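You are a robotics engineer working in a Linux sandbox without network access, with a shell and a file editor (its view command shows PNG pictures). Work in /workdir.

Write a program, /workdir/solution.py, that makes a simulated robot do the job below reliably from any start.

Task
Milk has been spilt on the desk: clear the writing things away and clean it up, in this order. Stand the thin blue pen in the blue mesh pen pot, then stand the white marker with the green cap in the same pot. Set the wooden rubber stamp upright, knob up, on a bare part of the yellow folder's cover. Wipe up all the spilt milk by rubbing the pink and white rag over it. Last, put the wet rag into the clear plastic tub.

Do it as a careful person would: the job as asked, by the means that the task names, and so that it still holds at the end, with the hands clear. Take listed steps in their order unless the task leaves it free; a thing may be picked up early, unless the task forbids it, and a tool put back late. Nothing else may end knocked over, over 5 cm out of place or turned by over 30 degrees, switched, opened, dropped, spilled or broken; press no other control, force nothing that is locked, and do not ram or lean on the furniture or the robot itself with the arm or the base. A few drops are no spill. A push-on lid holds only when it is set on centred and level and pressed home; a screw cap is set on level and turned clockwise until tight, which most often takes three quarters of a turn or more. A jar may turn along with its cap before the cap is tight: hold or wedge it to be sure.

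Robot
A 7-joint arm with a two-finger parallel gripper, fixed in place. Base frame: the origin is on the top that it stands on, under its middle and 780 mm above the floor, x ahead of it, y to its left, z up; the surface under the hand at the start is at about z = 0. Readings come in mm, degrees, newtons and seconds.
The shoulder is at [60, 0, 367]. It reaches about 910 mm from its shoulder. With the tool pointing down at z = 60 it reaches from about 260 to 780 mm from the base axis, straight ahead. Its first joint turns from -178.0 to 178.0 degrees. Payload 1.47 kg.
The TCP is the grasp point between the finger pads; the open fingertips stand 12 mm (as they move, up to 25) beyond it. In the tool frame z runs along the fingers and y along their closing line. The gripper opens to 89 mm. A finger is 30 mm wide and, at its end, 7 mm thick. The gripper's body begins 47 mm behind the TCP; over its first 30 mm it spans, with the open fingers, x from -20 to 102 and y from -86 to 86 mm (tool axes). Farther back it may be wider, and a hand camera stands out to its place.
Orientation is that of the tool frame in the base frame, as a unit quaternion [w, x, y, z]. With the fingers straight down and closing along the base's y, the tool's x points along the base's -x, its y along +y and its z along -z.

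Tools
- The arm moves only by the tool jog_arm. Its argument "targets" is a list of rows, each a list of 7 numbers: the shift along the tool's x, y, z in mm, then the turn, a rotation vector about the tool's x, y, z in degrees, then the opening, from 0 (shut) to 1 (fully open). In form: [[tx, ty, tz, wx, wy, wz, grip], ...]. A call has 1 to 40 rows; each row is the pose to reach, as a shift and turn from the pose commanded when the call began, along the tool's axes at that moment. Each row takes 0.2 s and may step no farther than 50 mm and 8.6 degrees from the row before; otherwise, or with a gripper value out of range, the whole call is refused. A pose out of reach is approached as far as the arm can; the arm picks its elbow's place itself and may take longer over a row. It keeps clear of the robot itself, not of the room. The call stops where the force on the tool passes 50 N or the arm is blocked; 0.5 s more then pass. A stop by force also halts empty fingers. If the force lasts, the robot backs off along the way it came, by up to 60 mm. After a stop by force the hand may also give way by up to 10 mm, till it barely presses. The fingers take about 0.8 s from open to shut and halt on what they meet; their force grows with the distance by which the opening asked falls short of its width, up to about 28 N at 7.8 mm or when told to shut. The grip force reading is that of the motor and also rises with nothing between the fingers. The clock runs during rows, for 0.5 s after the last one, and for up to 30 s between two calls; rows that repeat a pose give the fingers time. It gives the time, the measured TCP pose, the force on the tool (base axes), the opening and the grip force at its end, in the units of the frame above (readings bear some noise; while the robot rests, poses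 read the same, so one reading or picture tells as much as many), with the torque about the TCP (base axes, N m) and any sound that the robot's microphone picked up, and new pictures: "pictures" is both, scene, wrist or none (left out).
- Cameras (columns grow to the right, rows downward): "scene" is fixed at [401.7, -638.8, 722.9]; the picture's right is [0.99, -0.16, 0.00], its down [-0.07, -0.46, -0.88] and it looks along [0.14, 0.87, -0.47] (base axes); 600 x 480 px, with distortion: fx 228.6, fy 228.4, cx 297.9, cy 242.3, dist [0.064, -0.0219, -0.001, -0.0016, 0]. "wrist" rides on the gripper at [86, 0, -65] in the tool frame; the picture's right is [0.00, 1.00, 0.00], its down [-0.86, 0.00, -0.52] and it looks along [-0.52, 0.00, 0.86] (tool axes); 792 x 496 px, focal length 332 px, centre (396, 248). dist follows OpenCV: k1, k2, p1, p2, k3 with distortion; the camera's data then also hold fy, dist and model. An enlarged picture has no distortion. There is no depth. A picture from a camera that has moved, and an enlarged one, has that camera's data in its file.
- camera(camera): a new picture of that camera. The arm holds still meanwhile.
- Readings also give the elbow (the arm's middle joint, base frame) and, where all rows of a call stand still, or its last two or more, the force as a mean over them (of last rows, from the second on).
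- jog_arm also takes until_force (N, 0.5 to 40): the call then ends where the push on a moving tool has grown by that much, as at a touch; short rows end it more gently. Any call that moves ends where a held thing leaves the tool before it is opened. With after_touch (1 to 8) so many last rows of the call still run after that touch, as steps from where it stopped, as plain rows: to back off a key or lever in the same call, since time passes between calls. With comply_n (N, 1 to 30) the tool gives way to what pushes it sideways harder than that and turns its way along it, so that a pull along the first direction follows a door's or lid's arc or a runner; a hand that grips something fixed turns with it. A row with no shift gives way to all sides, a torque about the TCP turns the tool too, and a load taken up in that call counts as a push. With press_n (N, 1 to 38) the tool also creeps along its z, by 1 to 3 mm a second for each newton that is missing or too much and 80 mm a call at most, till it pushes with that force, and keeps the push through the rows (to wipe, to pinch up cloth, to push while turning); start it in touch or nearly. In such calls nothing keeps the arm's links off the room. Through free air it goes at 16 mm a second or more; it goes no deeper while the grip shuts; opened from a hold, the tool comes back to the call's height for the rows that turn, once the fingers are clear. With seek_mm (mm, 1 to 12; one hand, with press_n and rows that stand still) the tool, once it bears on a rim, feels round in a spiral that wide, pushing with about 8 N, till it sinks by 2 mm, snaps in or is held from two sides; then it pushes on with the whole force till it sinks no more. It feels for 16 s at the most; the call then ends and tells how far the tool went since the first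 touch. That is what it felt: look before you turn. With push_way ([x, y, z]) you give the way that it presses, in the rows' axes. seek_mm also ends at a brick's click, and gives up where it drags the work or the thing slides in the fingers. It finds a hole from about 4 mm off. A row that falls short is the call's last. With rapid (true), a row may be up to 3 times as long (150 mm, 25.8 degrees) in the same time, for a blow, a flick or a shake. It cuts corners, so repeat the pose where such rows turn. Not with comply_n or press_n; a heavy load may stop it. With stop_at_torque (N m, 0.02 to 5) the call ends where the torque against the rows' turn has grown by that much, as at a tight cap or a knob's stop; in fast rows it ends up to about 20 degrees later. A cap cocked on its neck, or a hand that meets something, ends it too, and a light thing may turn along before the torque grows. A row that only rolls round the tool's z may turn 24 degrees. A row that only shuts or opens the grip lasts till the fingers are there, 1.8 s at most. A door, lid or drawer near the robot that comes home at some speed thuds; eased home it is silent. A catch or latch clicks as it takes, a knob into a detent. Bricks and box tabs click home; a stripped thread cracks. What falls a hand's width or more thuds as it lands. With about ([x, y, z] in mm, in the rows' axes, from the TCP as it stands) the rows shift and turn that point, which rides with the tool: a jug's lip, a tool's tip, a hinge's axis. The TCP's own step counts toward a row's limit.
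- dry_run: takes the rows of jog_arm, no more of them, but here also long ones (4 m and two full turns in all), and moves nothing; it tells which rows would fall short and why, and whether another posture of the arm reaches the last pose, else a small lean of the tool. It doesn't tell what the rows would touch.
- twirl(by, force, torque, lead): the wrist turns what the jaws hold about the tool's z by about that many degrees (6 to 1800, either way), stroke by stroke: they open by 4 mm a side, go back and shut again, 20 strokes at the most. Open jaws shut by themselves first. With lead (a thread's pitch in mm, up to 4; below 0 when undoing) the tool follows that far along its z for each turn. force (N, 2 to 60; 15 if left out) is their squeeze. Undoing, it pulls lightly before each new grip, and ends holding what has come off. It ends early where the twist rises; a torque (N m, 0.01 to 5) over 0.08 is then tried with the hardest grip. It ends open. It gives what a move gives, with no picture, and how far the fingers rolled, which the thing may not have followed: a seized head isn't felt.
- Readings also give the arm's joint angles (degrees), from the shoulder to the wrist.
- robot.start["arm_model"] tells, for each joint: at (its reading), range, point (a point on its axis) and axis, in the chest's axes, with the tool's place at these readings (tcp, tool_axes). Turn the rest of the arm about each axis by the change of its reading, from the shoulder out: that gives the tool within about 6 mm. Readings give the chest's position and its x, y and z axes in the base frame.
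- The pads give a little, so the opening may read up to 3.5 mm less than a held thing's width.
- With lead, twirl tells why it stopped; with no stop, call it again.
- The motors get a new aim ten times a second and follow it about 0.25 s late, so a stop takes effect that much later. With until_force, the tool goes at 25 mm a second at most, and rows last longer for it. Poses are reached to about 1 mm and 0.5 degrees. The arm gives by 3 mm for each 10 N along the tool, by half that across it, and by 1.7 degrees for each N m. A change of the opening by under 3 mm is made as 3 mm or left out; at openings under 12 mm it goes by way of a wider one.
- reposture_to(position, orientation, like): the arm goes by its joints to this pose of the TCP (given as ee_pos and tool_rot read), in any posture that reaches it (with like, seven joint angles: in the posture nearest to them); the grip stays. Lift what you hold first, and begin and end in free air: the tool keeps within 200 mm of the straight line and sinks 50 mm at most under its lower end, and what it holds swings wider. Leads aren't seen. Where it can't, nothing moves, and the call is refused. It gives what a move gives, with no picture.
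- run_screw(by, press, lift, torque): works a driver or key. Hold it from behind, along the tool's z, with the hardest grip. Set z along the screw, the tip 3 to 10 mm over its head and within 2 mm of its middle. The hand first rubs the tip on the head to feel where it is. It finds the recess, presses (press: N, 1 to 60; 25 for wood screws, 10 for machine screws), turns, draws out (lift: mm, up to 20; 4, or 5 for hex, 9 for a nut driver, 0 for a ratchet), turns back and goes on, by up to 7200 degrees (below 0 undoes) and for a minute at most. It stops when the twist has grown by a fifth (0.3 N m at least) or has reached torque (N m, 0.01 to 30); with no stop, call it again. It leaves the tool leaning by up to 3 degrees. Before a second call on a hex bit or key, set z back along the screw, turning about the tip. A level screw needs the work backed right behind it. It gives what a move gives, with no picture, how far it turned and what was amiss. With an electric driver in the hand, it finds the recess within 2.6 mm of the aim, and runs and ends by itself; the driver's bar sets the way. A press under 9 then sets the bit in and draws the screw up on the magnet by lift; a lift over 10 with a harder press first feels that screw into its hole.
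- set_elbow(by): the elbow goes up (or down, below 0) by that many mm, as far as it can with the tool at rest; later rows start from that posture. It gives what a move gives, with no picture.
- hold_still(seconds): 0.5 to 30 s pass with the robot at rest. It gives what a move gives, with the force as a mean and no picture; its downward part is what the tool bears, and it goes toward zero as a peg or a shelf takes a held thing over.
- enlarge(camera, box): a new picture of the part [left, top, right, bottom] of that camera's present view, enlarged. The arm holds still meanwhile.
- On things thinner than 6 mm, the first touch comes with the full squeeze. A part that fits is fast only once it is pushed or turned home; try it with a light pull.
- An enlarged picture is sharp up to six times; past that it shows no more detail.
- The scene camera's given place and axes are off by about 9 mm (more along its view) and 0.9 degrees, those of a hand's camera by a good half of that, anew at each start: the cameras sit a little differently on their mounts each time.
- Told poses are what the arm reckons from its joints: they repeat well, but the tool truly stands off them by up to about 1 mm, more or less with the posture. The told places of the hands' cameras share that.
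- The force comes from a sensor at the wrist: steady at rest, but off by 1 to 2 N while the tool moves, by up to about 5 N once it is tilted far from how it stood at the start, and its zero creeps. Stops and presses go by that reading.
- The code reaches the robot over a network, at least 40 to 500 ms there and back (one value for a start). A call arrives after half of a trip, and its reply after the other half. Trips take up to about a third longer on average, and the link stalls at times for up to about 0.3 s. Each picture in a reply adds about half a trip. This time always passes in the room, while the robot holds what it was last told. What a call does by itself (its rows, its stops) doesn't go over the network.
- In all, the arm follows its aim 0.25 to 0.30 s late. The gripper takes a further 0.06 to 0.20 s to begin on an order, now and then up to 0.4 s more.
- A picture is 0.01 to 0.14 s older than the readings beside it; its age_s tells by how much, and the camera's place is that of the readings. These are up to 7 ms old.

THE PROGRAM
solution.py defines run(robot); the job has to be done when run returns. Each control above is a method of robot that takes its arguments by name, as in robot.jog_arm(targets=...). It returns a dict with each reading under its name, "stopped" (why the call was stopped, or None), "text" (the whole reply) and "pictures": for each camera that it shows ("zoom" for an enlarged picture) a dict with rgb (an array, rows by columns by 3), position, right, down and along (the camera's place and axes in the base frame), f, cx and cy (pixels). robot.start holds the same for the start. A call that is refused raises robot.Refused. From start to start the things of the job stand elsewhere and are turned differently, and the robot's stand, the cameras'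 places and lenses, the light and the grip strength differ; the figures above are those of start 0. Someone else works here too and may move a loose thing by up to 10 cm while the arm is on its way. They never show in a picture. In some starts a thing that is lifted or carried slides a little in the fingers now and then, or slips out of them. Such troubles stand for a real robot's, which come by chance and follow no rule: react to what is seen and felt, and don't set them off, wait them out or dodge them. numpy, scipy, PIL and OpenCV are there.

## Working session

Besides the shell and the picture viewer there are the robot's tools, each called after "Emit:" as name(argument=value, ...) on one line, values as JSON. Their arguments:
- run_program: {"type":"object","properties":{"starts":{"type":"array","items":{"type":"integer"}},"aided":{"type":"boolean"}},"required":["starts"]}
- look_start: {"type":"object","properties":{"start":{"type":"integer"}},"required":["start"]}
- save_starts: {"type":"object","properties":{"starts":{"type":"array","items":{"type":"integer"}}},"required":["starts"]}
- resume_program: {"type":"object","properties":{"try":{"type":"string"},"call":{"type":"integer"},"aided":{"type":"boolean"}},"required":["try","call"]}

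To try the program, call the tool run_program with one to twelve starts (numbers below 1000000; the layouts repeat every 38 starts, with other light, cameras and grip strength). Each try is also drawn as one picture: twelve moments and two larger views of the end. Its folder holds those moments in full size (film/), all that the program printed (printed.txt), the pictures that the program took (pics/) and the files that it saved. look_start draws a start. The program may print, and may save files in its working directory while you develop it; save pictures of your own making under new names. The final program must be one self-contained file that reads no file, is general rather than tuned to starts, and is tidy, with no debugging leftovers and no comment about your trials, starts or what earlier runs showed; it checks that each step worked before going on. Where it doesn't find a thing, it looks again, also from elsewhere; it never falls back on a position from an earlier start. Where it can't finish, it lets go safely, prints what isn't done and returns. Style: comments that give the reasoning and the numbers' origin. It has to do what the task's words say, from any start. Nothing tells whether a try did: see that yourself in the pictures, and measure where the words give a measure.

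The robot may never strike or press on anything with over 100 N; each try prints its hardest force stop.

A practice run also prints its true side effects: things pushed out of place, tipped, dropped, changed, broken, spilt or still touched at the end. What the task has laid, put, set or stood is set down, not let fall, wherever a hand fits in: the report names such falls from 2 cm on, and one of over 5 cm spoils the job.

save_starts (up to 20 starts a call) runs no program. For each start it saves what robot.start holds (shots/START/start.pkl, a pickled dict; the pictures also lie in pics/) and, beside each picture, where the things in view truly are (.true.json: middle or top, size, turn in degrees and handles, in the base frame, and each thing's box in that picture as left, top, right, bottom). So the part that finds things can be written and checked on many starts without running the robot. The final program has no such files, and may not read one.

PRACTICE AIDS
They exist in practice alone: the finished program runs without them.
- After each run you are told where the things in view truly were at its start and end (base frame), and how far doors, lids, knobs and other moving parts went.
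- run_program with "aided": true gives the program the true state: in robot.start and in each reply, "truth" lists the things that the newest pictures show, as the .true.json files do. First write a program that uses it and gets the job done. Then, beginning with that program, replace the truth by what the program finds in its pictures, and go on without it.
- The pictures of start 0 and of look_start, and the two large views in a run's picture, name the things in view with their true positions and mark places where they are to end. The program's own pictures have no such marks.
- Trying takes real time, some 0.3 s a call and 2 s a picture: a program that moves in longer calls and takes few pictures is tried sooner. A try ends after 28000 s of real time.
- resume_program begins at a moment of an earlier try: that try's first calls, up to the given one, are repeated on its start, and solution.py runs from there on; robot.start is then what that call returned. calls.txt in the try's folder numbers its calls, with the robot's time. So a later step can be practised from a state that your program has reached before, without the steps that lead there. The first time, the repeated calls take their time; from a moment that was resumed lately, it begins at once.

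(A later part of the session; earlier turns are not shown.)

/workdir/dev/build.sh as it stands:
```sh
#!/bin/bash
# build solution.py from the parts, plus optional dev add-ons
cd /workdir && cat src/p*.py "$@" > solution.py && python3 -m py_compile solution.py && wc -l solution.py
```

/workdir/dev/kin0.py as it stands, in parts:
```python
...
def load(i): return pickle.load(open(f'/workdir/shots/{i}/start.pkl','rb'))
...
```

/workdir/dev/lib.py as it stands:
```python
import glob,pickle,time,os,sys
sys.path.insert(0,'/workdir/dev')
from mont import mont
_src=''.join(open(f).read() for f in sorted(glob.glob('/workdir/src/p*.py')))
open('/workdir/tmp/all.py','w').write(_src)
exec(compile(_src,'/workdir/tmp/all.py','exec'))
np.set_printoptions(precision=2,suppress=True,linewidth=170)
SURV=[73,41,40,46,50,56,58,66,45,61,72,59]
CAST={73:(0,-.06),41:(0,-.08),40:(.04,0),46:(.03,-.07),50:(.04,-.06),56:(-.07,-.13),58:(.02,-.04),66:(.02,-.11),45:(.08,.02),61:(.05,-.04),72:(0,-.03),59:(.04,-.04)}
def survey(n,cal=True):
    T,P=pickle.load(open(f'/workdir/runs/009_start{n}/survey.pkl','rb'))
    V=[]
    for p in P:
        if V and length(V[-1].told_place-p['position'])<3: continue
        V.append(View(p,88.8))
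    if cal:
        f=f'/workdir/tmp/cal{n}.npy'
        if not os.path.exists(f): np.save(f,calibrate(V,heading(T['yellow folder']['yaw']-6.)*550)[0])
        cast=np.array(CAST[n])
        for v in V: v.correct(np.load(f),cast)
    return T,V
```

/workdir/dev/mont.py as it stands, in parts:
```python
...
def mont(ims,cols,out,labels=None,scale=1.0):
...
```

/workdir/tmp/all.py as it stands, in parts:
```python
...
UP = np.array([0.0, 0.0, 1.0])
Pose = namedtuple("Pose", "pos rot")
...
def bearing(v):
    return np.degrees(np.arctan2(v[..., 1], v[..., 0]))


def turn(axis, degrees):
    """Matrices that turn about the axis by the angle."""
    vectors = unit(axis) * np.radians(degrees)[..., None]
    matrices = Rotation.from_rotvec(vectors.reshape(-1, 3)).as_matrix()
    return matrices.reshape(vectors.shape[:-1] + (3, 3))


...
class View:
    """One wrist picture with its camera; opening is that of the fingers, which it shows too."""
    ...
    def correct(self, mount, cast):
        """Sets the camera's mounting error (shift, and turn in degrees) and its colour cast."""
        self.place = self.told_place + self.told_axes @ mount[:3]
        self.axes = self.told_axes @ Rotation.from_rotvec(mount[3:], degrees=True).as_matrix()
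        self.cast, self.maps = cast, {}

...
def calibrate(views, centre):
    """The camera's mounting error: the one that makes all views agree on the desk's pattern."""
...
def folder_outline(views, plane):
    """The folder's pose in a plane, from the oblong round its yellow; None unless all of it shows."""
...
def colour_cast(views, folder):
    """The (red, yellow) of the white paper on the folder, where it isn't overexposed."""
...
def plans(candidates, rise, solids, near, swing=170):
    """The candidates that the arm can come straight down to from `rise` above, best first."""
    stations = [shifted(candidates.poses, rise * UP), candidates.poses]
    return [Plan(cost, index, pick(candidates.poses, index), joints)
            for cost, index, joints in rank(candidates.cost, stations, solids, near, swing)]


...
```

Emit:
run_program(starts=[0,39], aided=true)

```text
start 0: the program ran to its end; ended at 270 s after 156 calls; force stops 0; side effects: none; picture: runs/010_start0/film.png
truly, at the start (base frame, mm): pen middle [765.0, -99.0, 5.0], turned -153.0 degrees; pen pot middle [550.0, -91.0, 49.0], turned -139.0 degrees; marker pen middle [677.0, 70.0, 9.0], turned 126.0 degrees; rubber stamp middle [406.0, -73.0, 39.0], turned -75.0 degrees; yellow folder middle [603.0, 370.0, 25.0], turned 6.0 degrees; pink rag middle [867.0, 219.0, 8.0], its own corners [[801.0, 137.0, 1.0], [923.0, 185.0, 1.0], [942.0, 296.0, 5.0], [790.0, 297.0, 1.0]], 46% lying open; clear tub middle [505.0, 77.0, 30.0], turned -17.0 degrees
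truly, at the end (base frame, mm): pen middle [839.0, -70.0, 5.0], turned -154.0 degrees; pen pot middle [550.0, -91.0, 49.0], turned -139.0 degrees; marker pen middle [677.0, 70.0, 9.0], turned 126.0 degrees; rubber stamp middle [406.0, -73.0, 39.0], turned -75.0 degrees; yellow folder middle [603.0, 370.0, 25.0], turned 6.0 degrees; pink rag middle [867.0, 219.0, 8.0], its own corners [[801.0, 137.0, 1.0], [923.0, 185.0, 1.0], [942.0, 296.0, 5.0], [790.0, 297.0, 1.0]], 46% lying open; clear tub middle [505.0, 77.0, 30.0], turned -17.0 degrees
truly, parts that move: computer power button slides from 0 (shut) to 2 (open) mm: -0 at the start, -0 to -0 on the way, -0 at the end; lower blue folder cover turns from 0 (shut) to 178 (open) degrees: -0 at the start, -0 to -0 on the way, -0 at the end; upper blue folder cover turns from 0 (shut) to 178 (open) degrees: -0 at the start, -0 to -0 on the way, -0 at the end; yellow folder cover turns from 0 (shut) to 178 (open) degrees: -0 at the start, -0 to -0 on the way, -0 at the end
 F[0.  0.3 0. ] w8.8  
  139 camera 
      see pot 6v 0.68 at [550.5 -89.5  49. ] z[0.0, 0.0, 1.0] err [0.5 1.5 0. ] 0.2s
      see tub 6v 0.60 at [505.3  78.6  30. ] z[0.0, 0.0, 1.0] err [ 0.3  1.6 -0. ] 0.4s
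      see marker 6v 0.80 at [676.5  70.4   9. ] z[0.57, -0.82, 0.0] err [-0.5  0.4  0. ] 1.1s
      see stamp 6v 0.43 at [404.6 -72.5  39. ] z[0.0, 0.0, 1.0] err [-1.4  0.5  0. ] 1.5s
      TRUTH pen [332.0, 73.0, 280.0] -> [385.0, -46.0, 171.0]
  140 t240 repostu   [400.2 -45.  231.8] F[ 0.   0.4 -0.1] w8.8  
  141 camera 
      TRUTH pen [385.0, -46.0, 170.0] -> [401.0, -25.0, 166.0]
  142 t243 repostu   [389.4 -25.8 227.3] F[0.  0.4 0. ] w8.8  
  143 camera 
      see stamp 2v 0.53 at [428.6  82.2  39. ] z[0.0, 0.0, 1.0] err [ 22.6 155.2   0. ] 0.4s
      mount [-4.8  2.2 -5.8 -0.  -0.4 -0.2] cast [0.019999999552965164, -0.05000000074505806] cal True milk [802.6  50.5   0. ] 11868.75 rag (array([863.6, 220.1,   0. ]), np.float64(18793.75))
== put  pot
  144 dry_run 
      TRUTH pen [401.0, -25.0, 166.0] -> [549.0, -111.0, 180.0]
  145 t247 jog_arm 9  [550.5 -82.7 235.4] F[0.  0.3 0.1] w8.8  
  146 camera 
      see pot 1v 0.05 at [541.2 -90.5  49. ] z[0.0, 0.0, 1.0] err [-8.8  0.5  0. ] 0.1s
      see tub 1v 0.00 at [503.3  76.2  30. ] z[0.0, 0.0, 1.0] err [-1.7 -0.8 -0. ] 0.1s
      see marker 1v 0.08 at [679.7  59.9   9. ] z[0.34, -0.94, 0.0] err [  2.7 -10.1   0. ] 0.1s
      see stamp 1v 0.43 at [410.1 -71.8  39. ] z[0.0, 0.0, 1.0] err [ 4.1  1.2 -0. ] 0.3s
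Trying again: the pot is no longer where it was
== recover 
== give_up 
  147 dry_run 
      TRUTH pen [549.0, -111.0, 179.0] -> [837.0, -71.0, 153.0]
  148 t252 jog_arm 18  [792.7 -93.3 189.7] F[-0.2  0.4  0.4] w8.8  
  149 t253 hold_st  {'seconds': 0.5} [792.4 -93.4 189.4] F[-0.1  0.2  0. ] w8.8  
      TRUTH pen [836.0, -71.0, 152.0] -> [839.0, -70.0, 7.0]
  150 t260 jog_arm 32 {'until_force': 5} [793.8 -93.8  33.2] F[0.  0.3 0. ] w8.8  
  151 t262 jog_arm 7 {'until_force': 3.5} [793.8 -93.9  29.7] F[ 0.8 -0.2  2.8] w8.8  
  152 t263 hold_st  {'seconds': 0.5} [793.8 -93.8  29.7] F[ 0.6 -0.1  3. ] w8.8  
  153 t264 jog_arm 1  [793.7 -93.8  29.7] F[ 0.5 -0.1  3. ] w8.8  
  154 t265 jog_arm 1  [793.1 -92.2  29.2] F[-0.2  1.   2.7] w34.0  
== recover 
  155 t268 jog_arm 10  [793.9 -93.7 198.4] F[-0.1  0.1 -0.2] w34.0  
  156 t269 jog_arm 1  [794.1 -93.6 198.4] F[0.1 0.1 0.1] w88.3  
Not done: stand the pen in the pot; stand the marker in the pot; set the stamp on the folder
cpu 57.634438348

start 39: the program ran to its end; ended at 214 s after 124 calls; force stops 0; side effects: none; picture: runs/010_start39/film.png
truly, at the start (base frame, mm): pen middle [776.0, -81.0, 5.0], turned -13.0 degrees; pen pot middle [451.0, -81.0, 49.0], turned -82.0 degrees; marker pen middle [575.0, 7.0, 9.0], turned -108.0 degrees; rubber stamp middle [248.0, -3.0, 39.0], turned -13.0 degrees; yellow folder middle [553.0, 370.0, 25.0], turned 6.0 degrees; pink rag middle [817.0, 219.0, 8.0], its own corners [[751.0, 137.0, 1.0], [873.0, 185.0, 1.0], [892.0, 296.0, 5.0], [740.0, 297.0, 1.0]], 46% lying open; clear tub middle [391.0, 68.0, 30.0], turned 84.0 degrees; computer case middle [275.0, 544.0, 145.0], turned -5.0 degrees; top paper sheet middle [485.0, 339.0, 26.0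], its own corners [[399.0, 224.0, 14.0], [594.0, 244.0, 16.0], [572.0, 454.0, 37.0], [377.0, 433.0, 35.0]], 100% lying open; middle paper sheet middle [485.0, 340.0, 26.0], its own corners [[402.0, 222.0, 14.0], [596.0, 248.0, 17.0], [567.0, 458.0, 37.0], [373.0, 431.0, 35.0]], 100% lying open; bottom paper sheet middle [487.0, 338.0, 25.0], its own corners [[396.0, 226.0, 14.0], [592.0, 239.0, 15.0], [578.0, 450.0, 36.0], [382.0, 436.0, 35.0]], 100% lying open; far lead connector middle [351.0, 349.0, 9.0], turned -92.0 degrees; video lead middle [446.0, 307.0, 4.0]; near video lead plug middle [319.0, 337.0, 8.0], turned -98.0 degrees; yellow folder cover middle [553.0, 371.0, 27.0], turned to -0.0 degrees (shut 0.0, open 178.0); far lead plug middle [325.0, 429.0, 20.0], turned 150.0 degrees
truly, at the end (base frame, mm): pen middle [774.0, -80.0, 6.0], turned -12.0 degrees; pen pot middle [451.0, -81.0, 49.0], turned -82.0 degrees; marker pen middle [575.0, 7.0, 9.0], turned -108.0 degrees; rubber stamp middle [248.0, -3.0, 39.0], turned -13.0 degrees; yellow folder middle [553.0, 370.0, 25.0], turned 6.0 degrees; pink rag middle [817.0, 219.0, 8.0], its own corners [[751.0, 137.0, 1.0], [873.0, 185.0, 1.0], [892.0, 296.0, 5.0], [740.0, 297.0, 1.0]], 46% lying open; clear tub middle [391.0, 68.0, 30.0], turned 84.0 degrees
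truly, parts that move: yellow folder cover turns from 0 (shut) to 178 (open) degrees: -0 at the start, -0 to -0 on the way, -0 at the end; computer power button slides from 0 (shut) to 2 (open) mm: -0 at the start, -0 to -0 on the way, -0 at the end; lower blue folder cover turns from 0 (shut) to 178 (open) degrees: -0 at the start, -0 to -0 on the way, -0 at the end; upper blue folder cover turns from 0 (shut) to 178 (open) degrees: -0 at the start, -0 to -0 on the way, -0 at the end
-0.2 -0.9 -0.8] w9.9  
  108 camera 
      TRUTH pen [518.0, 96.0, 277.0] -> [440.0, -60.0, 288.0]
  109 t184 repostu   [406.7 -73.6 332.4] F[0.1 0.1 0. ] w9.9  
  110 camera 
      TRUTH pen [440.0, -60.0, 288.0] -> [390.0, 81.0, 284.0]
  111 t186 repostu   [361.6  87.2 333.3] F[ 0.3 -0.3 -0.3] w9.9  
  112 camera 
      see pot 6v 0.66 at [451.1 -80.6  49. ] z[0.0, 0.0, 1.0] err [ 0.1  0.4 -0. ] 0.2s
      see tub 6v 0.57 at [391.3  69.4  30. ] z[0.0, 0.0, 1.0] err [ 0.3  1.4 -0. ] 0.4s
      see marker 6v 0.72 at [576.1   6.9   9. ] z[0.32, 0.95, 0.0] err [ 1.1 -0.1  0. ] 1.1s
      see stamp 6v 0.56 at [248.   -2.3  39. ] z[0.0, 0.0, 1.0] err [0.  0.7 0. ] 1.3s
      mount [-3.4  1.1 -0.5 -0.   0.2 -0.1] cast [0.009999999776482582, -0.07000000029802322] cal True milk [750.5  49.1   0. ] 9881.25 rag (array([812.4, 219.5,   0. ]), np.float64(19218.75))
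== put  pot
  113 dry_run 
      TRUTH pen [390.0, 81.0, 284.0] -> [446.0, -90.0, 197.0]
  114 t194 jog_arm 10  [448.6 -83.6 253.9] F[ 0.8 -0.3 -0.3] w9.9  
  115 camera 
      see pot 1v 0.37 at [450.  -81.2  49. ] z[0.0, 0.0, 1.0] err [-1.  -0.2  0. ] 0.1s
      see tub 1v 0.19 at [262.9  82.7  30. ] z[0.0, 0.0, 1.0] err [-128.1   14.7    0. ] 0.1s
      see marker 1v 0.00 at [574.1   4.5   9. ] z[0.26, 0.97, 0.0] err [-0.9 -2.5  0. ] 0.0s
      see stamp 1v 0.71 at [242.6  -2.1  39. ] z[0.0, 0.0, 1.0] err [-5.4  0.9  0. ] 0.2s
Trying again: the pot is no longer where it was
== recover 
== give_up 
  116 dry_run 
      TRUTH pen [446.0, -90.0, 197.0] -> [773.0, -79.0, 154.0]
  117 t198 jog_arm 13  [727.8 -68.7 188.6] F[-0.2 -0.5 -0.5] w9.9  
  118 t199 hold_st  {'seconds': 0.5} [727.3 -68.4 188.1] F[-0.1 -0.6 -0.5] w9.9  
      TRUTH pen [772.0, -79.0, 154.0] -> [774.0, -80.0, 6.0]
  119 t206 jog_arm 32 {'until_force': 5} [728.9 -69.   32.6] F[-0.1 -0.5 -0.4] w9.9  
  120 t208 jog_arm 7 {'until_force': 3.5} [728.4 -68.7  31.4] F[-0.2 -0.5  0.2] w9.9 stopped in row 4: the force on the tool changed by as much as was asked; the commanded pose now lies on the row's line, as far along as the tool got 
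  121 t209 hold_st  {'seconds': 0.5} [728.5 -68.8  31.4] F[-0.2 -0.3 -0.1] w9.9  
  122 t210 jog_arm 1  [728.5 -68.9  31.3] F[-0.1 -0.5 -0.6] w34.8  
== recover 
  123 t213 jog_arm 10  [728.1 -69.2 200.1] F[ 0.  -0.6 -0.7] w34.8  
  124 t214 jog_arm 1  [728.6 -68.4 200.3] F[-0.1 -0.5 -0.5] w88.4  
Not done: stand the pen in the pot; stand the marker in the pot; set the stamp on the folder
cpu 50.041997161999994
```

```bash
cd /workdir && head -90 runs/010_start0/printed.txt | cut -c1-210; cat tmp/plan_all.txt
```

```text
== survey 
    1 t4 repostu   [436.   -0.  521.7] F[ 0.1 -0.1  0. ] w88.8  
    2 camera 
    3 t6 repostu   [502.1 169.4 461.6] F[-0.1  0.3  0.3] w88.8  
    4 camera 
    5 t7 repostu   [641.7 134.5 329.1] F[0.  0.1 0.3] w88.8  
    6 camera 
    7 t11 repostu   [ 605.6 -137.8  295.7] F[-0.1  0.1 -0.2] w88.8  
    8 camera 
    9 t15 repostu   [472.3  96.4 311.5] F[0.3 0.  0.1] w88.8  
   10 camera 
   11 t17 repostu   [406.6 -73.7 332.6] F[0. 0. 0.] w88.8  
   12 camera 
   13 t19 repostu   [362.   87.4 334.1] F[-0.1  0.1  0.7] w88.8  
   14 camera 
      see pot 6v 0.76 at [550.5 -89.4  49. ] z[0.0, 0.0, 1.0] err [0.5 1.6 0. ] 0.2s
      see tub 6v 0.61 at [505.5  78.6  30. ] z[0.0, 0.0, 1.0] err [0.5 1.6 0. ] 0.3s
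      see pen 6v 0.85 at [767.  -99.9   4.8] z[-0.89, -0.45, 0.0] err [ 2.  -0.9 -0.2] 1.1s
      see marker 6v 0.83 at [676.3  70.4   9. ] z[0.57, -0.82, 0.0] err [-0.7  0.4  0. ] 1.3s
      see stamp 6v 0.45 at [404.1 -72.6  39. ] z[0.0, 0.0, 1.0] err [-1.9  0.4 -0. ] 1.7s
   15 t30 repostu   [399.2 -45.5 232.2] F[0.1 0.2 0.1] w88.8  
   16 camera 
   17 t33 repostu   [389.  -25.6 227.7] F[0.3 0.  0.2] w88.8  
   18 camera 
      see stamp 2v 0.37 at [411.3 -71.8  39. ] z[0.0, 0.0, 1.0] err [ 5.3  1.2 -0. ] 0.6s
      see stamp 8v 0.35 at [406.1 -71.4  39. ] z[0.0, 0.0, 1.0] err [0.1 1.6 0. ] 2.2s
   19 t37 repostu   [391.2 -24.3 227.6] F[0.5 0.  0.3] w88.8  
   20 camera 
   21 t38 repostu   [406.3  58.3 187.8] F[ 0.3 -0.1  0.4] w88.8  
   22 camera 
      see stamp 2v 0.48 at [408.9 -65.   39. ] z[0.0, 0.0, 1.0] err [ 2.9  8.  -0. ] 0.6s
      mount [-4.8  2.2 -5.8 -0.  -0.4 -0.2] cast [0.019999999552965164, -0.05000000074505806] cal True milk [802.6  50.5   0. ] 11868.75 rag (array([863.7, 220. ,   0. ]), np.float64(18750.0))
== take pen 
== choose_grip pen 
      cost 2.9 opening 31.6 tilt 30 joints [-12.  50.  -0.  91.  53.  23.  94.]
   23 t44 jog_arm 1  [406.2  58.  187.9] F[ 0.3 -0.1  0.3] w31.6  
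   24 t46 repostu   [572.3 105.3 177.5] F[0.1 0.1 0.2] w31.6  
   25 t48 repostu   [ 729.4 -118.2   84.2] F[0.2 0.1 0.2] w31.6  
   26 camera 
      see pot 1v 0.00 at [548.5 -91.8  49. ] z[0.0, 0.0, 1.0] err [-1.5 -0.8 -0. ] 0.0s
      see tub 1v 0.00 at [503.5  76.2  30. ] z[0.0, 0.0, 1.0] err [-1.5 -0.8 -0. ] 0.0s
      see pen 1v 0.91 at [770.4 -98.2   4.8] z[-0.89, -0.45, 0.0] err [ 5.4  0.8 -0.2] 0.0s
      see marker 1v 0.46 at [700.   41.7   9. ] z[-0.58, 0.81, 0.0] err [ 23.  -28.3   0. ] 0.1s
      see stamp 1v 0.00 at [406.9 -67.4  39. ] z[0.0, 0.0, 1.0] err [ 0.9  5.6 -0. ] 0.2s
   27 t50 jog_arm 1  [ 733.7 -116.8   84.3] F[0.2 0.1 0.4] w31.6  
   28 t51 hold_st  {'seconds': 0.5} [ 733.6 -116.6   84.2] F[0.1 0.1 0.3] w31.6  
      TRUTH pen [765.0, -99.0, 5.0] -> [825.0, -76.0, 5.0]
   29 t54 jog_arm 11 {'until_force': 5} [ 733.3 -117.1   33. ] F[0.4 0.1 0.2] w31.6  
   30 t56 jog_arm 7 {'until_force': 3.5} [ 733.3 -117.1   29.5] F[0.1 0.2 0.8] w31.6 stopped in row 7: the force on the tool changed by as much as was asked; the commanded pose now lies on the row's line, as fa
   31 t57 hold_st  {'seconds': 0.5} [ 733.4 -117.1   29.5] F[0.2 0.1 0.7] w31.6  
   32 t59 jog_arm 1  [ 733.1 -118.1   29.4] F[0.2 0.1 0.3] w0.0  
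      hold pen grip [-24.6   0.   42.3] z[0.87, -0.0, -0.5] at [770.9 -99.2   4.8] truth [825.0, -76.0, 5.0]
Trying again: the pen isn't in the fingers
== recover 
   33 t60 jog_arm 1  [ 733.3 -118.3   29.8] F[ 0.6 -0.2  1.2] w24.8  
   34 t63 jog_arm 10  [ 732.6 -118.9  199.5] F[0.3 0.3 0. ] w24.8  
   35 t64 jog_arm 1  [ 733.1 -118.9  199.8] F[0.2 0.  0.2] w88.3  
== survey 
   36 t67 repostu   [501.6 169.6 461.9] F[0.4 0.1 0.3] w88.3  
   37 camera 
   38 t69 repostu   [641.2 134.6 329.1] F[0.2 0.4 0. ] w88.3  
   39 camera 
   40 t73 repostu   [ 605.8 -137.5  295.5] F[ 0.1  0.1 -0.1] w88.3  
   41 camera 
   42 t77 repostu   [472.6  96.8 312.1] F[0.3 0.  0.2] w88.3  
   43 camera 
   44 t79 repostu   [406.3 -74.  332.8] F[0.3 0.  0. ] w88.3  
   45 camera 
   46 t81 repostu   [362.4  87.3 333.8] F[0.6 0.1 0.2] w88.3  
   47 camera 
      see pot 6v 0.75 at [550.4 -89.6  49. ] z[0.0, 0.0, 1.0] err [0.4 1.4 0. ] 0.2s
      see tub 6v 0.61 at [505.5  78.4  30. ] z[0.0, 0.0, 1.0] err [0.5 1.4 0. ] 0.3s
      see pen 6v 0.86 at [827.2 -76.3   4.8] z[-0.89, -0.45, 0.0] err [ 2.2 -0.3 -0.2] 0.9s
      see marker 6v 0.83 at [676.5  70.4   9. ] z[0.57, -0.82, 0.0] err [-0.5  0.4  0. ] 1.0s
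      see stamp 6v 0.47 at [404.  -72.4  39. ] z[0.0, 0.0, 1.0] err [-2.   0.6  0. ] 1.2s
   48 t87 repostu   [399.7 -44.8 232.2] F[0.1 0.2 0.4] w88.3  
   49 camera 
   50 t90 repostu   [388.8 -25.7 228. ] F[0.  0.  0.3] w88.3  
   51 camera 
      see stamp 2v 0.36 at [411.3 -71.9  39. ] z[0.0, 0.0, 1.0] err [5.3 1.1 0. ] 0.5s
      see stamp 8v 0.37 at [405.9 -70.8  39. ] z[0.0, 0.0, 1.0] err [-0.1  2.2  0. ] 1.7s
   52 t93 repostu   [391.3 -24.  228. ] F[0.2 0.3 0.4] w88.3  
   53 camera 
   54 t95 repostu   [405.5  58.4 187.7] F[0.4 0.2 0.5] w88.3  
   55 camera 
      see stamp 2v 0.49 at [409.1 -65.2  39. ] z[0.0, 0.0, 1.0] err [3.1 7.8 0. ] 0.6s
      mount [-4.8  2.2 -5.8 -0.  -0.4 -0.2] cast [0.019999999552965164, -0.05000000074505806] cal True milk [802.6  50.5   0. ] 11868.75 rag (array([863.8, 220. ,   0. ]), np.float64(18837.5))
== take pen 
== choose_grip pen 
      cost 2.8 opening 31.6 tilt 30 joints [-10.  59.  -0.  76.  42.  26. 109.]
 0 pen c2.9+1.6 o32 t30 s0 U dq80 | mar c0.2+6.6 o40 t30 s5 D dq94 | sta c0.1+0.5 o53 t30 s0 D dq64 | rag c1.9 t30 tub c0.2  8s
 1 pen c0.8+0.4 o32 t20 s0 U dq72 | mar c0.4+6.5 o40 t21 s5 D dq75 | sta c0.2+0.7 o53 t30 s0 D dq75 | rag c0.6 t20 tub c0.2  8s
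 2 pen c0.7+0.8 o32 t30 s0 U dq60 | mar c0.2+7.7 o40 t31 s10 D dq154 | sta c1.5+0.8 o53 t30 s0 D dq79 | rag c0.6 t20 tub c0.7  7s
 3 pen c3.5+2.1 o32 t10 s0 U dq64 | mar c0.4+7.5 o40 t21 s5 D dq138 | sta c0.4+0.6 o53 t40 s0 D dq64 | rag c1.2 t20 tub c0.6  7s
 4 pen c2.8+1.5 o32 t30 s0 U dq64 | mar c1.0+6.7 o40 t14 s10 D dq97 | sta c0.3+1.0 o53 t30 s0 D dq87 | rag c2.7 t40 tub c0.1  7s
 5 pen c0.4+2.5 o32 t20 s0 D dq111 | mar c0.3+6.9 o40 t31 s10 U dq135 | sta c0.5+0.7 o53 t40 s0 D dq67 | rag c0.6 t20 tub c0.2  9s
 6 pen c2.6+0.9 o32 t0 s0 U dq62 | mar c1.2+8.4 o40 t14 s10 U dq95 | sta c0.2+0.8 o53 t30 s0 D dq76 | rag c0.6 t20 tub c0.3  11s
 7 pen c0.7+0.5 o32 t40 s0 U dq65 | mar c0.2+6.3 o40 t31 s10 D dq100 | sta c0.4+0.8 o53 t40 s0 D dq79 | rag c2.7 t40 tub c0.3  11s
 8 pen c3.3+1.2 o32 t10 s0 D dq62 | mar c0.1+8.8 o40 t31 s10 D dq97 | sta c0.3+0.7 o53 t40 s0 D dq68 | rag c0.6 t20 tub c0.3  11s
 9 pen c0.3+0.6 o32 t30 s0 U dq64 | mar c0.4+5.5 o40 t31 s10 D dq74 | sta c0.2+1.0 o53 t30 s0 D dq90 | rag c1.9 t30 tub c0.3  10s
10 pen c0.4+0.5 o32 t30 s0 U dq81 | mar c2.3+8.1 o40 t18 s15 D dq85 | sta c0.3+0.2 o53 t30 s0 D dq42 | rag c1.2 t20 tub c0.3  10s
11 pen c2.9+0.3 o32 t10 s0 D dq57 | mar c0.3+7.1 o40 t31 s10 D dq154 | sta c0.3+0.7 o53 t30 s0 D dq74 | rag c0.6 t20 tub c0.4  7s
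12 pen c0.4+0.5 o32 t20 s0 U dq63 | mar c1.5+7.8 o40 t11 s5 U dq59 | sta c0.1+0.8 o53 t30 s0 D dq80 | rag c1.9 t30 tub c0.3  10s
13 pen c0.2+0.4 o32 t30 s0 D dq69 | mar c0.4+7.9 o40 t22 s10 D dq142 | sta c0.1+1.0 o53 t30 s0 D dq87 | rag c1.9 t30 tub c0.2  8s
14 pen c0.8+0.5 o32 t20 s0 U dq78 | mar c0.3+5.5 o40 t31 s10 U dq86 | sta c0.1+0.8 o53 t30 s0 D dq79 | rag c1.9 t30 tub c0.4  7s
15 pen c0.9+0.4 o32 t10 s0 U dq60 | mar c0.7+9.4 o40 t31 s10 U dq78 | sta c0.1+0.5 o53 t30 s0 D dq65 | rag c0.6 t20 tub c0.2  11s
16 pen c0.9+0.9 o32 t20 s0 U dq86 | mar c0.4+10.6 o40 t22 s10 D dq128 | sta c0.3+0.6 o53 t40 s0 D dq68 | rag c0.6 t20 tub c0.3  10s
17 pen c2.0+2.2 o32 t0 s0 D dq126 | mar c1.4+6.3 o40 t31 s10 D dq130 | sta c0.3+0.6 o53 t40 s0 D dq62 | rag c0.6 t20 tub c0.3  8s
18 pen c1.8+2.1 o32 t0 s0 D dq126 | mar c2.6+6.1 o40 t33 s15 U dq127 | sta c0.4+0.8 o53 t40 s0 D dq77 | rag c1.9 t30 tub c0.3  10s
19 pen c0.8+0.5 o32 t20 s0 U dq64 | mar c1.4+6.1 o40 t14 s10 U dq57 | sta c0.2+0.7 o53 t30 s0 D dq74 | rag c1.2 t20 tub c0.3  9s
20 pen c3.8+0.5 o23 t31 s10 D dq73 | mar c2.1+6.4 o40 t14 s10 U dq87 | sta c0.1+0.6 o53 t30 s0 D dq66 | rag c0.6 t20 tub c0.3  10s
21 pen c0.2+1.0 o32 t30 s0 D dq75 | mar c0.8+7.4 o40 t21 s5 U dq108 | sta c0.1+0.2 o53 t30 s0 D dq33 | rag c0.6 t20 tub c0.2  9s
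22 pen c3.3+1.1 o32 t40 s0 U dq98 | mar c0.2+9.3 o40 t31 s10 D dq119 | sta c0.1+0.4 o53 t30 s0 D dq56 | rag c0.6 t20 tub c0.2  7s
23 pen c3.4+1.8 o32 t10 s0 U dq65 | mar c1.3+6.3 o40 t22 s10 D dq90 | sta c1.7+1.0 o53 t30 s0 D dq87 | rag c0.6 t20 tub c0.6  9s
24 pen c0.4+0.5 o32 t20 s0 U dq77 | mar c0.4+6.9 o40 t22 s10 D dq111 | sta c0.1+0.7 o53 t30 s0 D dq76 | rag c1.9 t30 tub c0.4  8s
25 pen c0.4+0.9 o32 t20 s0 D dq90 | mar c0.2+9.0 o40 t31 s10 D dq107 | sta c0.1+0.3 o53 t30 s0 D dq50 | rag c0.6 t20 tub c0.6  8s
26 pen c0.2+1.3 o32 t30 s0 D dq93 | mar c1.0+5.6 o40 t31 s10 U dq85 | sta c0.3+0.6 o53 t40 s0 D dq65 | rag c0.6 t20 tub c0.3  8s
27 pen c3.1+1.2 o32 t10 s0 U dq100 | mar c0.5+4.4 o40 t21 s5 D dq99 | sta c0.1+0.8 o53 t30 s0 D dq80 | rag c1.9 t30 tub c0.3  7s
28 pen c3.0+2.0 o32 t10 s0 U dq118 | mar c1.2+3.3 o40 t30 s5 U dq84 | sta c0.6+1.1 o53 t30 s0 D dq85 | rag c1.2 t30 tub c0.3  7s
29 pen c4.4+4.1 o32 t0 s0 U dq147 | mar c0.1+8.6 o40 t31 s10 D dq94 | sta c0.0+0.7 o53 t30 s0 D dq75 | rag c1.9 t30 tub c0.6  10s
30 pen c3.3+1.2 o32 t40 s0 U dq109 | mar c0.2+7.2 o40 t30 s5 D dq127 | sta c0.3+0.8 o53 t30 s0 D dq78 | rag c0.6 t20 tub c0.3  9s
31 pen c2.9+0.7 o32 t40 s0 U dq78 | mar c0.2+6.2 o40 t31 s10 D dq87 | sta c0.2+0.7 o53 t30 s0 D dq73 | rag c1.2 t20 tub c0.2  8s
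32 pen c2.1+1.4 o32 t0 s0 D dq118 | mar c0.2+5.4 o40 t30 s0 D dq133 | sta c0.1+0.5 o53 t30 s0 D dq64 | rag c0.5 t20 tub c0.2  7s
33 pen c2.5+2.2 o32 t20 s0 D dq101 | mar c0.5+5.3 o40 t31 s10 U dq84 | sta c0.1+0.7 o53 t30 s0 D dq75 | rag c0.6 t20 tub c0.3  7s
34 pen c1.8+2.1 o32 t0 s0 D dq123 | mar c0.9+6.5 o40 t14 s10 D dq139 | sta c0.4+0.6 o53 t20 s0 D dq70 | rag c0.5 t20 tub c0.4  8s
35 pen c1.7+1.5 o32 t10 s0 D dq106 | mar c0.1+7.6 o40 t30 s0 D dq132 | sta c3.0+0.9 o53 t50 s0 D dq80 | rag c0.6 t20 tub c0.3  8s
36 pen c1.8+0.4 o32 t0 s0 U dq75 | mar c1.1+7.5 o40 t31 s10 D dq155 | sta c0.1+0.4 o53 t30 s0 D dq58 | rag c0.6 t20 tub c0.2  7s
37 pen c0.3+0.7 o32 t30 s0 U dq78 | mar c0.1+5.6 o40 t30 s5 D dq104 | sta c0.2+0.5 o53 t30 s0 D dq64 | rag c0.5 t20 tub c0.4  8s
```

```bash
cd /workdir && sed -n 90,135p runs/010_start0/printed.txt | cut -c1-190; ls runs/010_start0/pics | tr '\n' ' '; head -60 runs/010_start39/printed.txt | tail -45 | cut -c1-190
```

```text
      cost 2.8 opening 31.6 tilt 30 joints [-10.  59.  -0.  76.  42.  26. 109.]
   56 t100 jog_arm 1  [405.5  58.3 187.5] F[0.3 0.2 0.6] w31.2  
   57 t102 repostu   [609.1 111.3 182.6] F[0.3 0.  0.2] w31.2  
   58 t104 repostu   [789.9 -95.4  83.9] F[-0.1  0.1  0.1] w31.2  
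   59 camera 
      see pot 1v 0.00 at [548.4 -92.   49. ] z[0.0, 0.0, 1.0] err [-1.6 -1.  -0. ] 0.0s
      see tub 1v 0.00 at [503.5  76.   30. ] z[0.0, 0.0, 1.0] err [-1.5 -1.  -0. ] 0.1s
      see pen 1v 0.92 at [830.  -74.6   4.8] z[-0.9, -0.45, 0.0] err [ 5.   1.4 -0.2] 0.0s
      see marker 1v 0.34 at [694.9  65.2   9. ] z[-0.4, 0.92, 0.0] err [17.9 -4.8  0. ] 0.1s
      see stamp 1v 0.00 at [407.1 -67.6  39. ] z[0.0, 0.0, 1.0] err [1.1 5.4 0. ] 0.2s
   60 t105 jog_arm 1  [792.3 -93.   83.8] F[0.2 0.1 0.1] w31.2  
   61 t106 hold_st  {'seconds': 0.5} [792.3 -92.8  83.8] F[0.2 0.2 0.2] w31.2  
   62 t109 jog_arm 11 {'until_force': 5} [793.5 -93.6  33.8] F[0.3 0.3 0.3] w31.2  
   63 t111 jog_arm 8 {'until_force': 3.5} [792.7 -93.4  29.6] F[0.  0.3 0.9] w31.2 stopped in row 8: the force on the tool changed by as much as was asked; the commanded pose now lies on the
   64 t112 hold_st  {'seconds': 0.5} [792.8 -93.4  29.6] F[0.  0.2 0.4] w31.2  
   65 t114 jog_arm 1  [792.9 -93.4  29.8] F[0.2 0.  0.9] w9.7  
      hold pen grip [-23.3   0.   42.6] z[0.86, -0.0, -0.5] at [830.1 -74.8   4.8] truth [825.0, -76.0, 5.0]
      TRUTH pen [825.0, -76.0, 5.0] -> [825.0, -75.0, 59.0]
   66 t115 jog_arm 4  [792.6 -92.9  83.9] F[0.4 0.1 0. ] w9.7  
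   67 camera 
== put  pot
   68 dry_run 
      TRUTH pen [824.0, -75.0, 60.0] -> [541.0, -98.0, 194.0]
   69 t121 jog_arm 18  [554.3 -83.1 236.5] F[0.2 0.  0. ] w9.2  
   70 camera 
      see pot 1v 0.04 at [544.8 -87.8  49. ] z[0.0, 0.0, 1.0] err [-5.2  3.2  0. ] 0.1s
      see tub 1v 0.33 at [487.7  84.2  30. ] z[0.0, 0.0, 1.0] err [-17.3   7.2   0. ] 0.1s
      see marker 1v 0.00 at [674.5  68.    9. ] z[0.63, -0.78, 0.0] err [-2.5 -2.   0. ] 0.1s
      see stamp 1v 0.40 at [409.5 -72.4  39. ] z[0.0, 0.0, 1.0] err [3.5 0.6 0. ] 0.4s
Trying again: the pot is no longer where it was
== recover 
== survey 
      TRUTH pen [541.0, -98.0, 194.0] -> [503.0, 169.0, 415.0]
   71 t126 repostu   [502.2 169.  462.1] F[0.2 0.3 0.1] w9.2  
   72 camera 
      TRUTH pen [503.0, 169.0, 415.0] -> [646.0, 133.0, 280.0]
   73 t127 repostu   [641.4 135.  328.2] F[ 0.1  0.1 -0.3] w9.2  
   74 camera 
      TRUTH pen [646.0, 133.0, 280.0] -> [608.0, -129.0, 249.0]
   75 t131 repostu   [ 606.2 -137.5  296. ] F[ 0.   0.3 -0.2] w9.2  
   76 camera 
      TRUTH pen [608.0, -128.0, 249.0] -> [465.0, 88.0, 264.0]
   77 t136 repostu   [472.2  96.3 311.8] F[0.2 0.2 0.2] w9.2  
   78 camera 
      TRUTH pen [466.0, 88.0, 264.0] -> [385.0, -67.0, 289.0]
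   79 t138 repostu   [406.5 -73.9 332.3] F[0.  0.2 0. ] w9.2  
000_scene.json 000_scene.png 000_wrist.json 000_wrist.png 002_wrist.json 002_wrist.png 005_wrist.json 005_wrist.png 007_wrist.json 007_wrist.png 010_wrist.json 010_wrist.png 012_wrist.json 012_wrist.png 015_wrist.json 015_wrist.png 017_wrist.json 017_wrist.png 020_wrist.json 020_wrist.png 022_wrist.json 022_wrist.png 025_wrist.json 025_wrist.png 027_wrist.json 027_wrist.png 032_wrist.json 032_wrist.png 046_wrist.json 046_wrist.png 049_wrist.json 049_wrist.png 051_wrist.json 051_wrist.png 054_wrist.json 054_wrist.png 056_wrist.json 056_wrist.png 058_wrist.json 058_wrist.png 061_wrist.json 061_wrist.png 063_wrist.json 063_wrist.png 066_wrist.json 066_wrist.png 068_wrist.json 068_wrist.png 073_wrist.json 073_wrist.png 083_wrist.json 083_wrist.png 087_wrist.json 087_wrist.png 089_wrist.json 089_wrist.png 092_wrist.json 092_wrist.png 094_wrist.json 094_wrist.png 097_wrist.json 097_wrist.png 099_wrist.json 099_wrist.png 101_wrist.json 101_wrist.png 104_wrist.json 104_wrist.png 106_wrist.json 106_wrist.png 109_wrist.json 109_wrist.png 112_wrist.json 112_wrist.png 114_wrist.json 114_wrist.png 116_wrist.json 116_wrist.png 119_wrist.json 119_wrist.png 121_wrist.json 121_wrist.png 123_wrist.json 123_wrist.png 126_wrist.json 126_wrist.png 128_wrist.json 128_wrist.png 131_wrist.json 131_wrist.png 134_wrist.json 134_wrist.png 136_wrist.json 136_wrist.png 138_wrist.json 138_wrist.png 141_wrist.json 141_wrist.png 143_wrist.json 143_wrist.png 145_wrist.json 145_wrist.png 147_wrist.json 147_wrist.png 150_wrist.json 150_wrist.png 153_wrist.json 153_wrist.png 155_wrist.json 155_wrist.png 157_wrist.json 157_wrist.png 160_wrist.json 160_wrist.png 162_wrist.json 162_wrist.png 164_wrist.json 164_wrist.png 166_wrist.json 166_wrist.png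 169_wrist.json 169_wrist.png 171_wrist.json 171_wrist.png 174_wrist.json 174_wrist.png       see pot 6v 0.68 at [450.7 -80.2  49. ] z[0.0, 0.0, 1.0] err [-0.3  0.8  0. ] 0.3s
      see tub 6v 0.67 at [390.8  68.9  30. ] z[0.0, 0.0, 1.0] err [-0.2  0.9  0. ] 0.4s
      see pen 6v 0.82 at [776.9 -80.2   4.8] z[0.97, -0.23, 0.0] err [ 0.9  0.8 -0.2] 1.2s
      see marker 6v 0.83 at [575.9   6.8   9. ] z[0.32, 0.95, 0.0] err [ 0.9 -0.2  0. ] 1.3s
      see stamp 6v 0.50 at [247.2  -1.8  39. ] z[0.0, 0.0, 1.0] err [-0.8  1.2  0. ] 1.7s
   15 t31 repostu   [288.5  52.1 222.4] F[ 0.3 -0.3 -0.2] w88.9  
   16 camera 
   17 t33 repostu   [294.9 -59.2 220.2] F[0.4 0.6 0.2] w88.9  
   18 camera 
      see stamp 2v 0.50 at [248.1  -4.6  39. ] z[0.0, 0.0, 1.0] err [ 0.1 -1.6  0. ] 0.6s
      mount [-3.4  1.1 -0.5 -0.   0.2 -0.1] cast [0.009999999776482582, -0.07000000029802322] cal True milk [750.5  49.1   0. ] 9881.25 rag (array([813.2, 218.9,   0. ]), np.float64(18887.5)
== take pen 
== choose_grip pen 
      cost 0.9 opening 31.6 tilt 20 joints [-32.  55.  31.  91. -57.  28.  45.]
   19 t38 jog_arm 1  [294.8 -58.9 220. ] F[0.5 0.5 0.2] w31.9  
   20 t41 repostu   [728.6 -68.7  83.3] F[-0.3 -0.7 -0.5] w31.9  
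   21 camera 
      see pot 1v 0.00 at [448.7 -82.7  49. ] z[0.0, 0.0, 1.0] err [-2.3 -1.7 -0. ] 0.1s
      see tub 1v 0.00 at [388.8  66.5  30. ] z[0.0, 0.0, 1.0] err [-2.2 -1.5  0. ] 0.1s
      see pen 1v 0.90 at [776.9 -79.9   4.8] z[0.97, -0.23, 0.0] err [ 0.9  1.1 -0.2] 0.1s
      see marker 1v 0.00 at [573.9   4.4   9. ] z[0.26, 0.97, 0.0] err [-1.1 -2.6  0. ] 0.1s
      see stamp 1v 0.00 at [246.1  -7.   39. ] z[0.0, 0.0, 1.0] err [-1.9 -4.  -0. ] 0.3s
   22 t42 jog_arm 1  [728.6 -68.5  83.6] F[-0.3 -0.4 -0.2] w31.9  
   23 t43 hold_st  {'seconds': 0.5} [728.6 -68.5  83.5] F[-0.3 -0.3 -0.4] w31.9  
   24 t46 jog_arm 11 {'until_force': 5} [728.4 -68.7  33.2] F[ 0.  -0.2 -0.3] w31.9  
   25 t48 jog_arm 8 {'until_force': 3.5} [728.3 -68.8  28.6] F[-0.3 -0.4  0. ] w31.9 stopped in row 7: the force on the tool changed by as much as was asked; the commanded pose now lies on t
   26 t49 hold_st  {'seconds': 0.5} [728.3 -68.8  28.6] F[-0.1 -0.4 -0.1] w31.9  
   27 t51 jog_arm 1  [728.3 -68.7  28.9] F[-0.2 -0.8  0.4] w12.3  
      hold pen grip [38.7  0.  39.6] z[0.94, 0.0, 0.34] at [776.9 -79.8   4.8] truth [776.0, -79.0, 5.0]
      TRUTH pen [776.0, -79.0, 5.0] -> [776.0, -80.0, 60.0]
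   28 t52 jog_arm 4  [728.  -69.1  83.6] F[-0.2 -0.5 -0.4] w12.3  
   29 camera 
      hold pen grip [31.3  0.  77. ] z[0.66, -0.0, 0.75] at [782.2 -81.5  21.7] truth [776.0, -79.0, 60.0]
== put  pot
   30 dry_run 
      TRUTH pen [776.0, -79.0, 60.0] -> [468.0, -55.0, 218.0]
   31 t58 jog_arm 17  [457.1 -55.9 271.3] F[ 0.5  0.  -0.2] w12.1  
   32 camera 
      see pot 1v 0.56 at [449.3 -81.4  49. ] z[0.0, 0.0, 1.0] err [-1.7 -0.4  0. ] 0.1s
      see tub 1v 0.39 at [315.4  76.3  30. ] z[0.0, 0.0, 1.0] err [-75.6   8.3   0. ] 0.1s
      see marker 1v 0.00 at [573.9   4.4   9. ] z[0.26, 0.97, 0.0] err [-1.1 -2.6  0. ] 0.1s
      see stamp 1v 0.69 at [243.   -2.6  39. ] z[0.0, 0.0, 1.0] err [-5.   0.4  0. ] 0.3s
      hold pen grip [35.8 -0.  52.9] z[0.73, -0.0, 0.68] at [459.8 -60.3 207.7] truth [468.0, -55.0, 218.0]
   33 dry_run 
      TRUTH pen [468.0, -55.0, 218.0] -> [457.0, -78.0, 200.0]
```

```bash
cd /workdir
cat >> dev/lib.py <<'EOF'
def runlog(prefix):
    run=sorted(glob.glob(f'/workdir/runs/{prefix}'))[-1]
    return [e for e in pickle.load(open(run+'/log.pkl','rb')) if not isinstance(e[2],str)]
def pic(L,n,cam=None):
    P=L[n][2]['pictures']; p=P[cam] if cam else next(iter(P.values()))
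    return dict(p,rgb=cv2.imdecode(p['rgb'],1))
def pose_at(L,n):
    r=L[n][2]; w,x,y,z=r['tool_rot']; return Pose(np.array(r['ee_pos'],float),Rotation.from_quat([x,y,z,w]).as_matrix())
def truth_at(L,n):
    T={}
    for e in L[:n+1]:
        for t in e[2].get('truth') or []: T[t['name']]=t
    return T
def logcal(L):
    first=[i for i,e in enumerate(L) if e[0]=='camera'][:7]
    V=[View(pic(L,i),88.8) for i in first]
    F=folder_outline(V,Pose(25*UP,np.eye(3)))
    m=calibrate(V[1:],turn(UP,bearing(F.rot[:,0]))@[520,0,0])[0]; c=colour_cast(V[1:],F)
    def view(n):
        v=View(pic(L,n),L[n][2]['gripper_width']); v.correct(m,c); return v
    return view,F,first[1:]
EOF
cat > dev/lv.py <<'EOF'
import sys,glob,pickle,cv2; sys.path.insert(0,'/workdir/dev')
from mont import mont
cols,sc=int(sys.argv[1]),float(sys.argv[2]); ims=[];names=[]
for a in sys.argv[3:]:
    if 'start' in a:
        L=[e for e in pickle.load(open(sorted(glob.glob(f'/workdir/runs/{a}'))[-1]+'/log.pkl','rb')) if not isinstance(e[2],str)]; run=a; continue
    p=next(iter(L[int(a)][2]['pictures'].values()))
    ims.append(cv2.resize(cv2.imdecode(p['rgb'],1)[...,::-1],None,fx=sc,fy=sc,interpolation=cv2.INTER_AREA)); names.append(f'{run} {a}')
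mont(ims,cols,'/workdir/tmp/a.png',names)
EOF
cat dev/mont.py; python3 dev/lv.py 2 0.9 010_start0 26 67 70 16 010_start39 29 32
```

```text
import sys,cv2,numpy as np
def mont(ims,cols,out,labels=None,scale=1.0):
    ims=[cv2.resize(i,None,fx=scale,fy=scale,interpolation=cv2.INTER_AREA if scale<1 else cv2.INTER_CUBIC) if scale!=1 else i.copy() for i in ims]
    h=max(i.shape[0] for i in ims); w=max(i.shape[1] for i in ims)
    rows=(len(ims)+cols-1)//cols
    M=np.zeros((rows*h,cols*w,3),np.uint8)
    for k,i in enumerate(ims):
        if i.ndim==2: i=cv2.cvtColor(i,cv2.COLOR_GRAY2BGR)
        if labels: cv2.putText(i,str(labels[k]),(4,16),0,0.55,(0,255,255),2)
        M[k//cols*h:k//cols*h+i.shape[0],k%cols*w:k%cols*w+i.shape[1]]=i
    cv2.imwrite(out,M)
```

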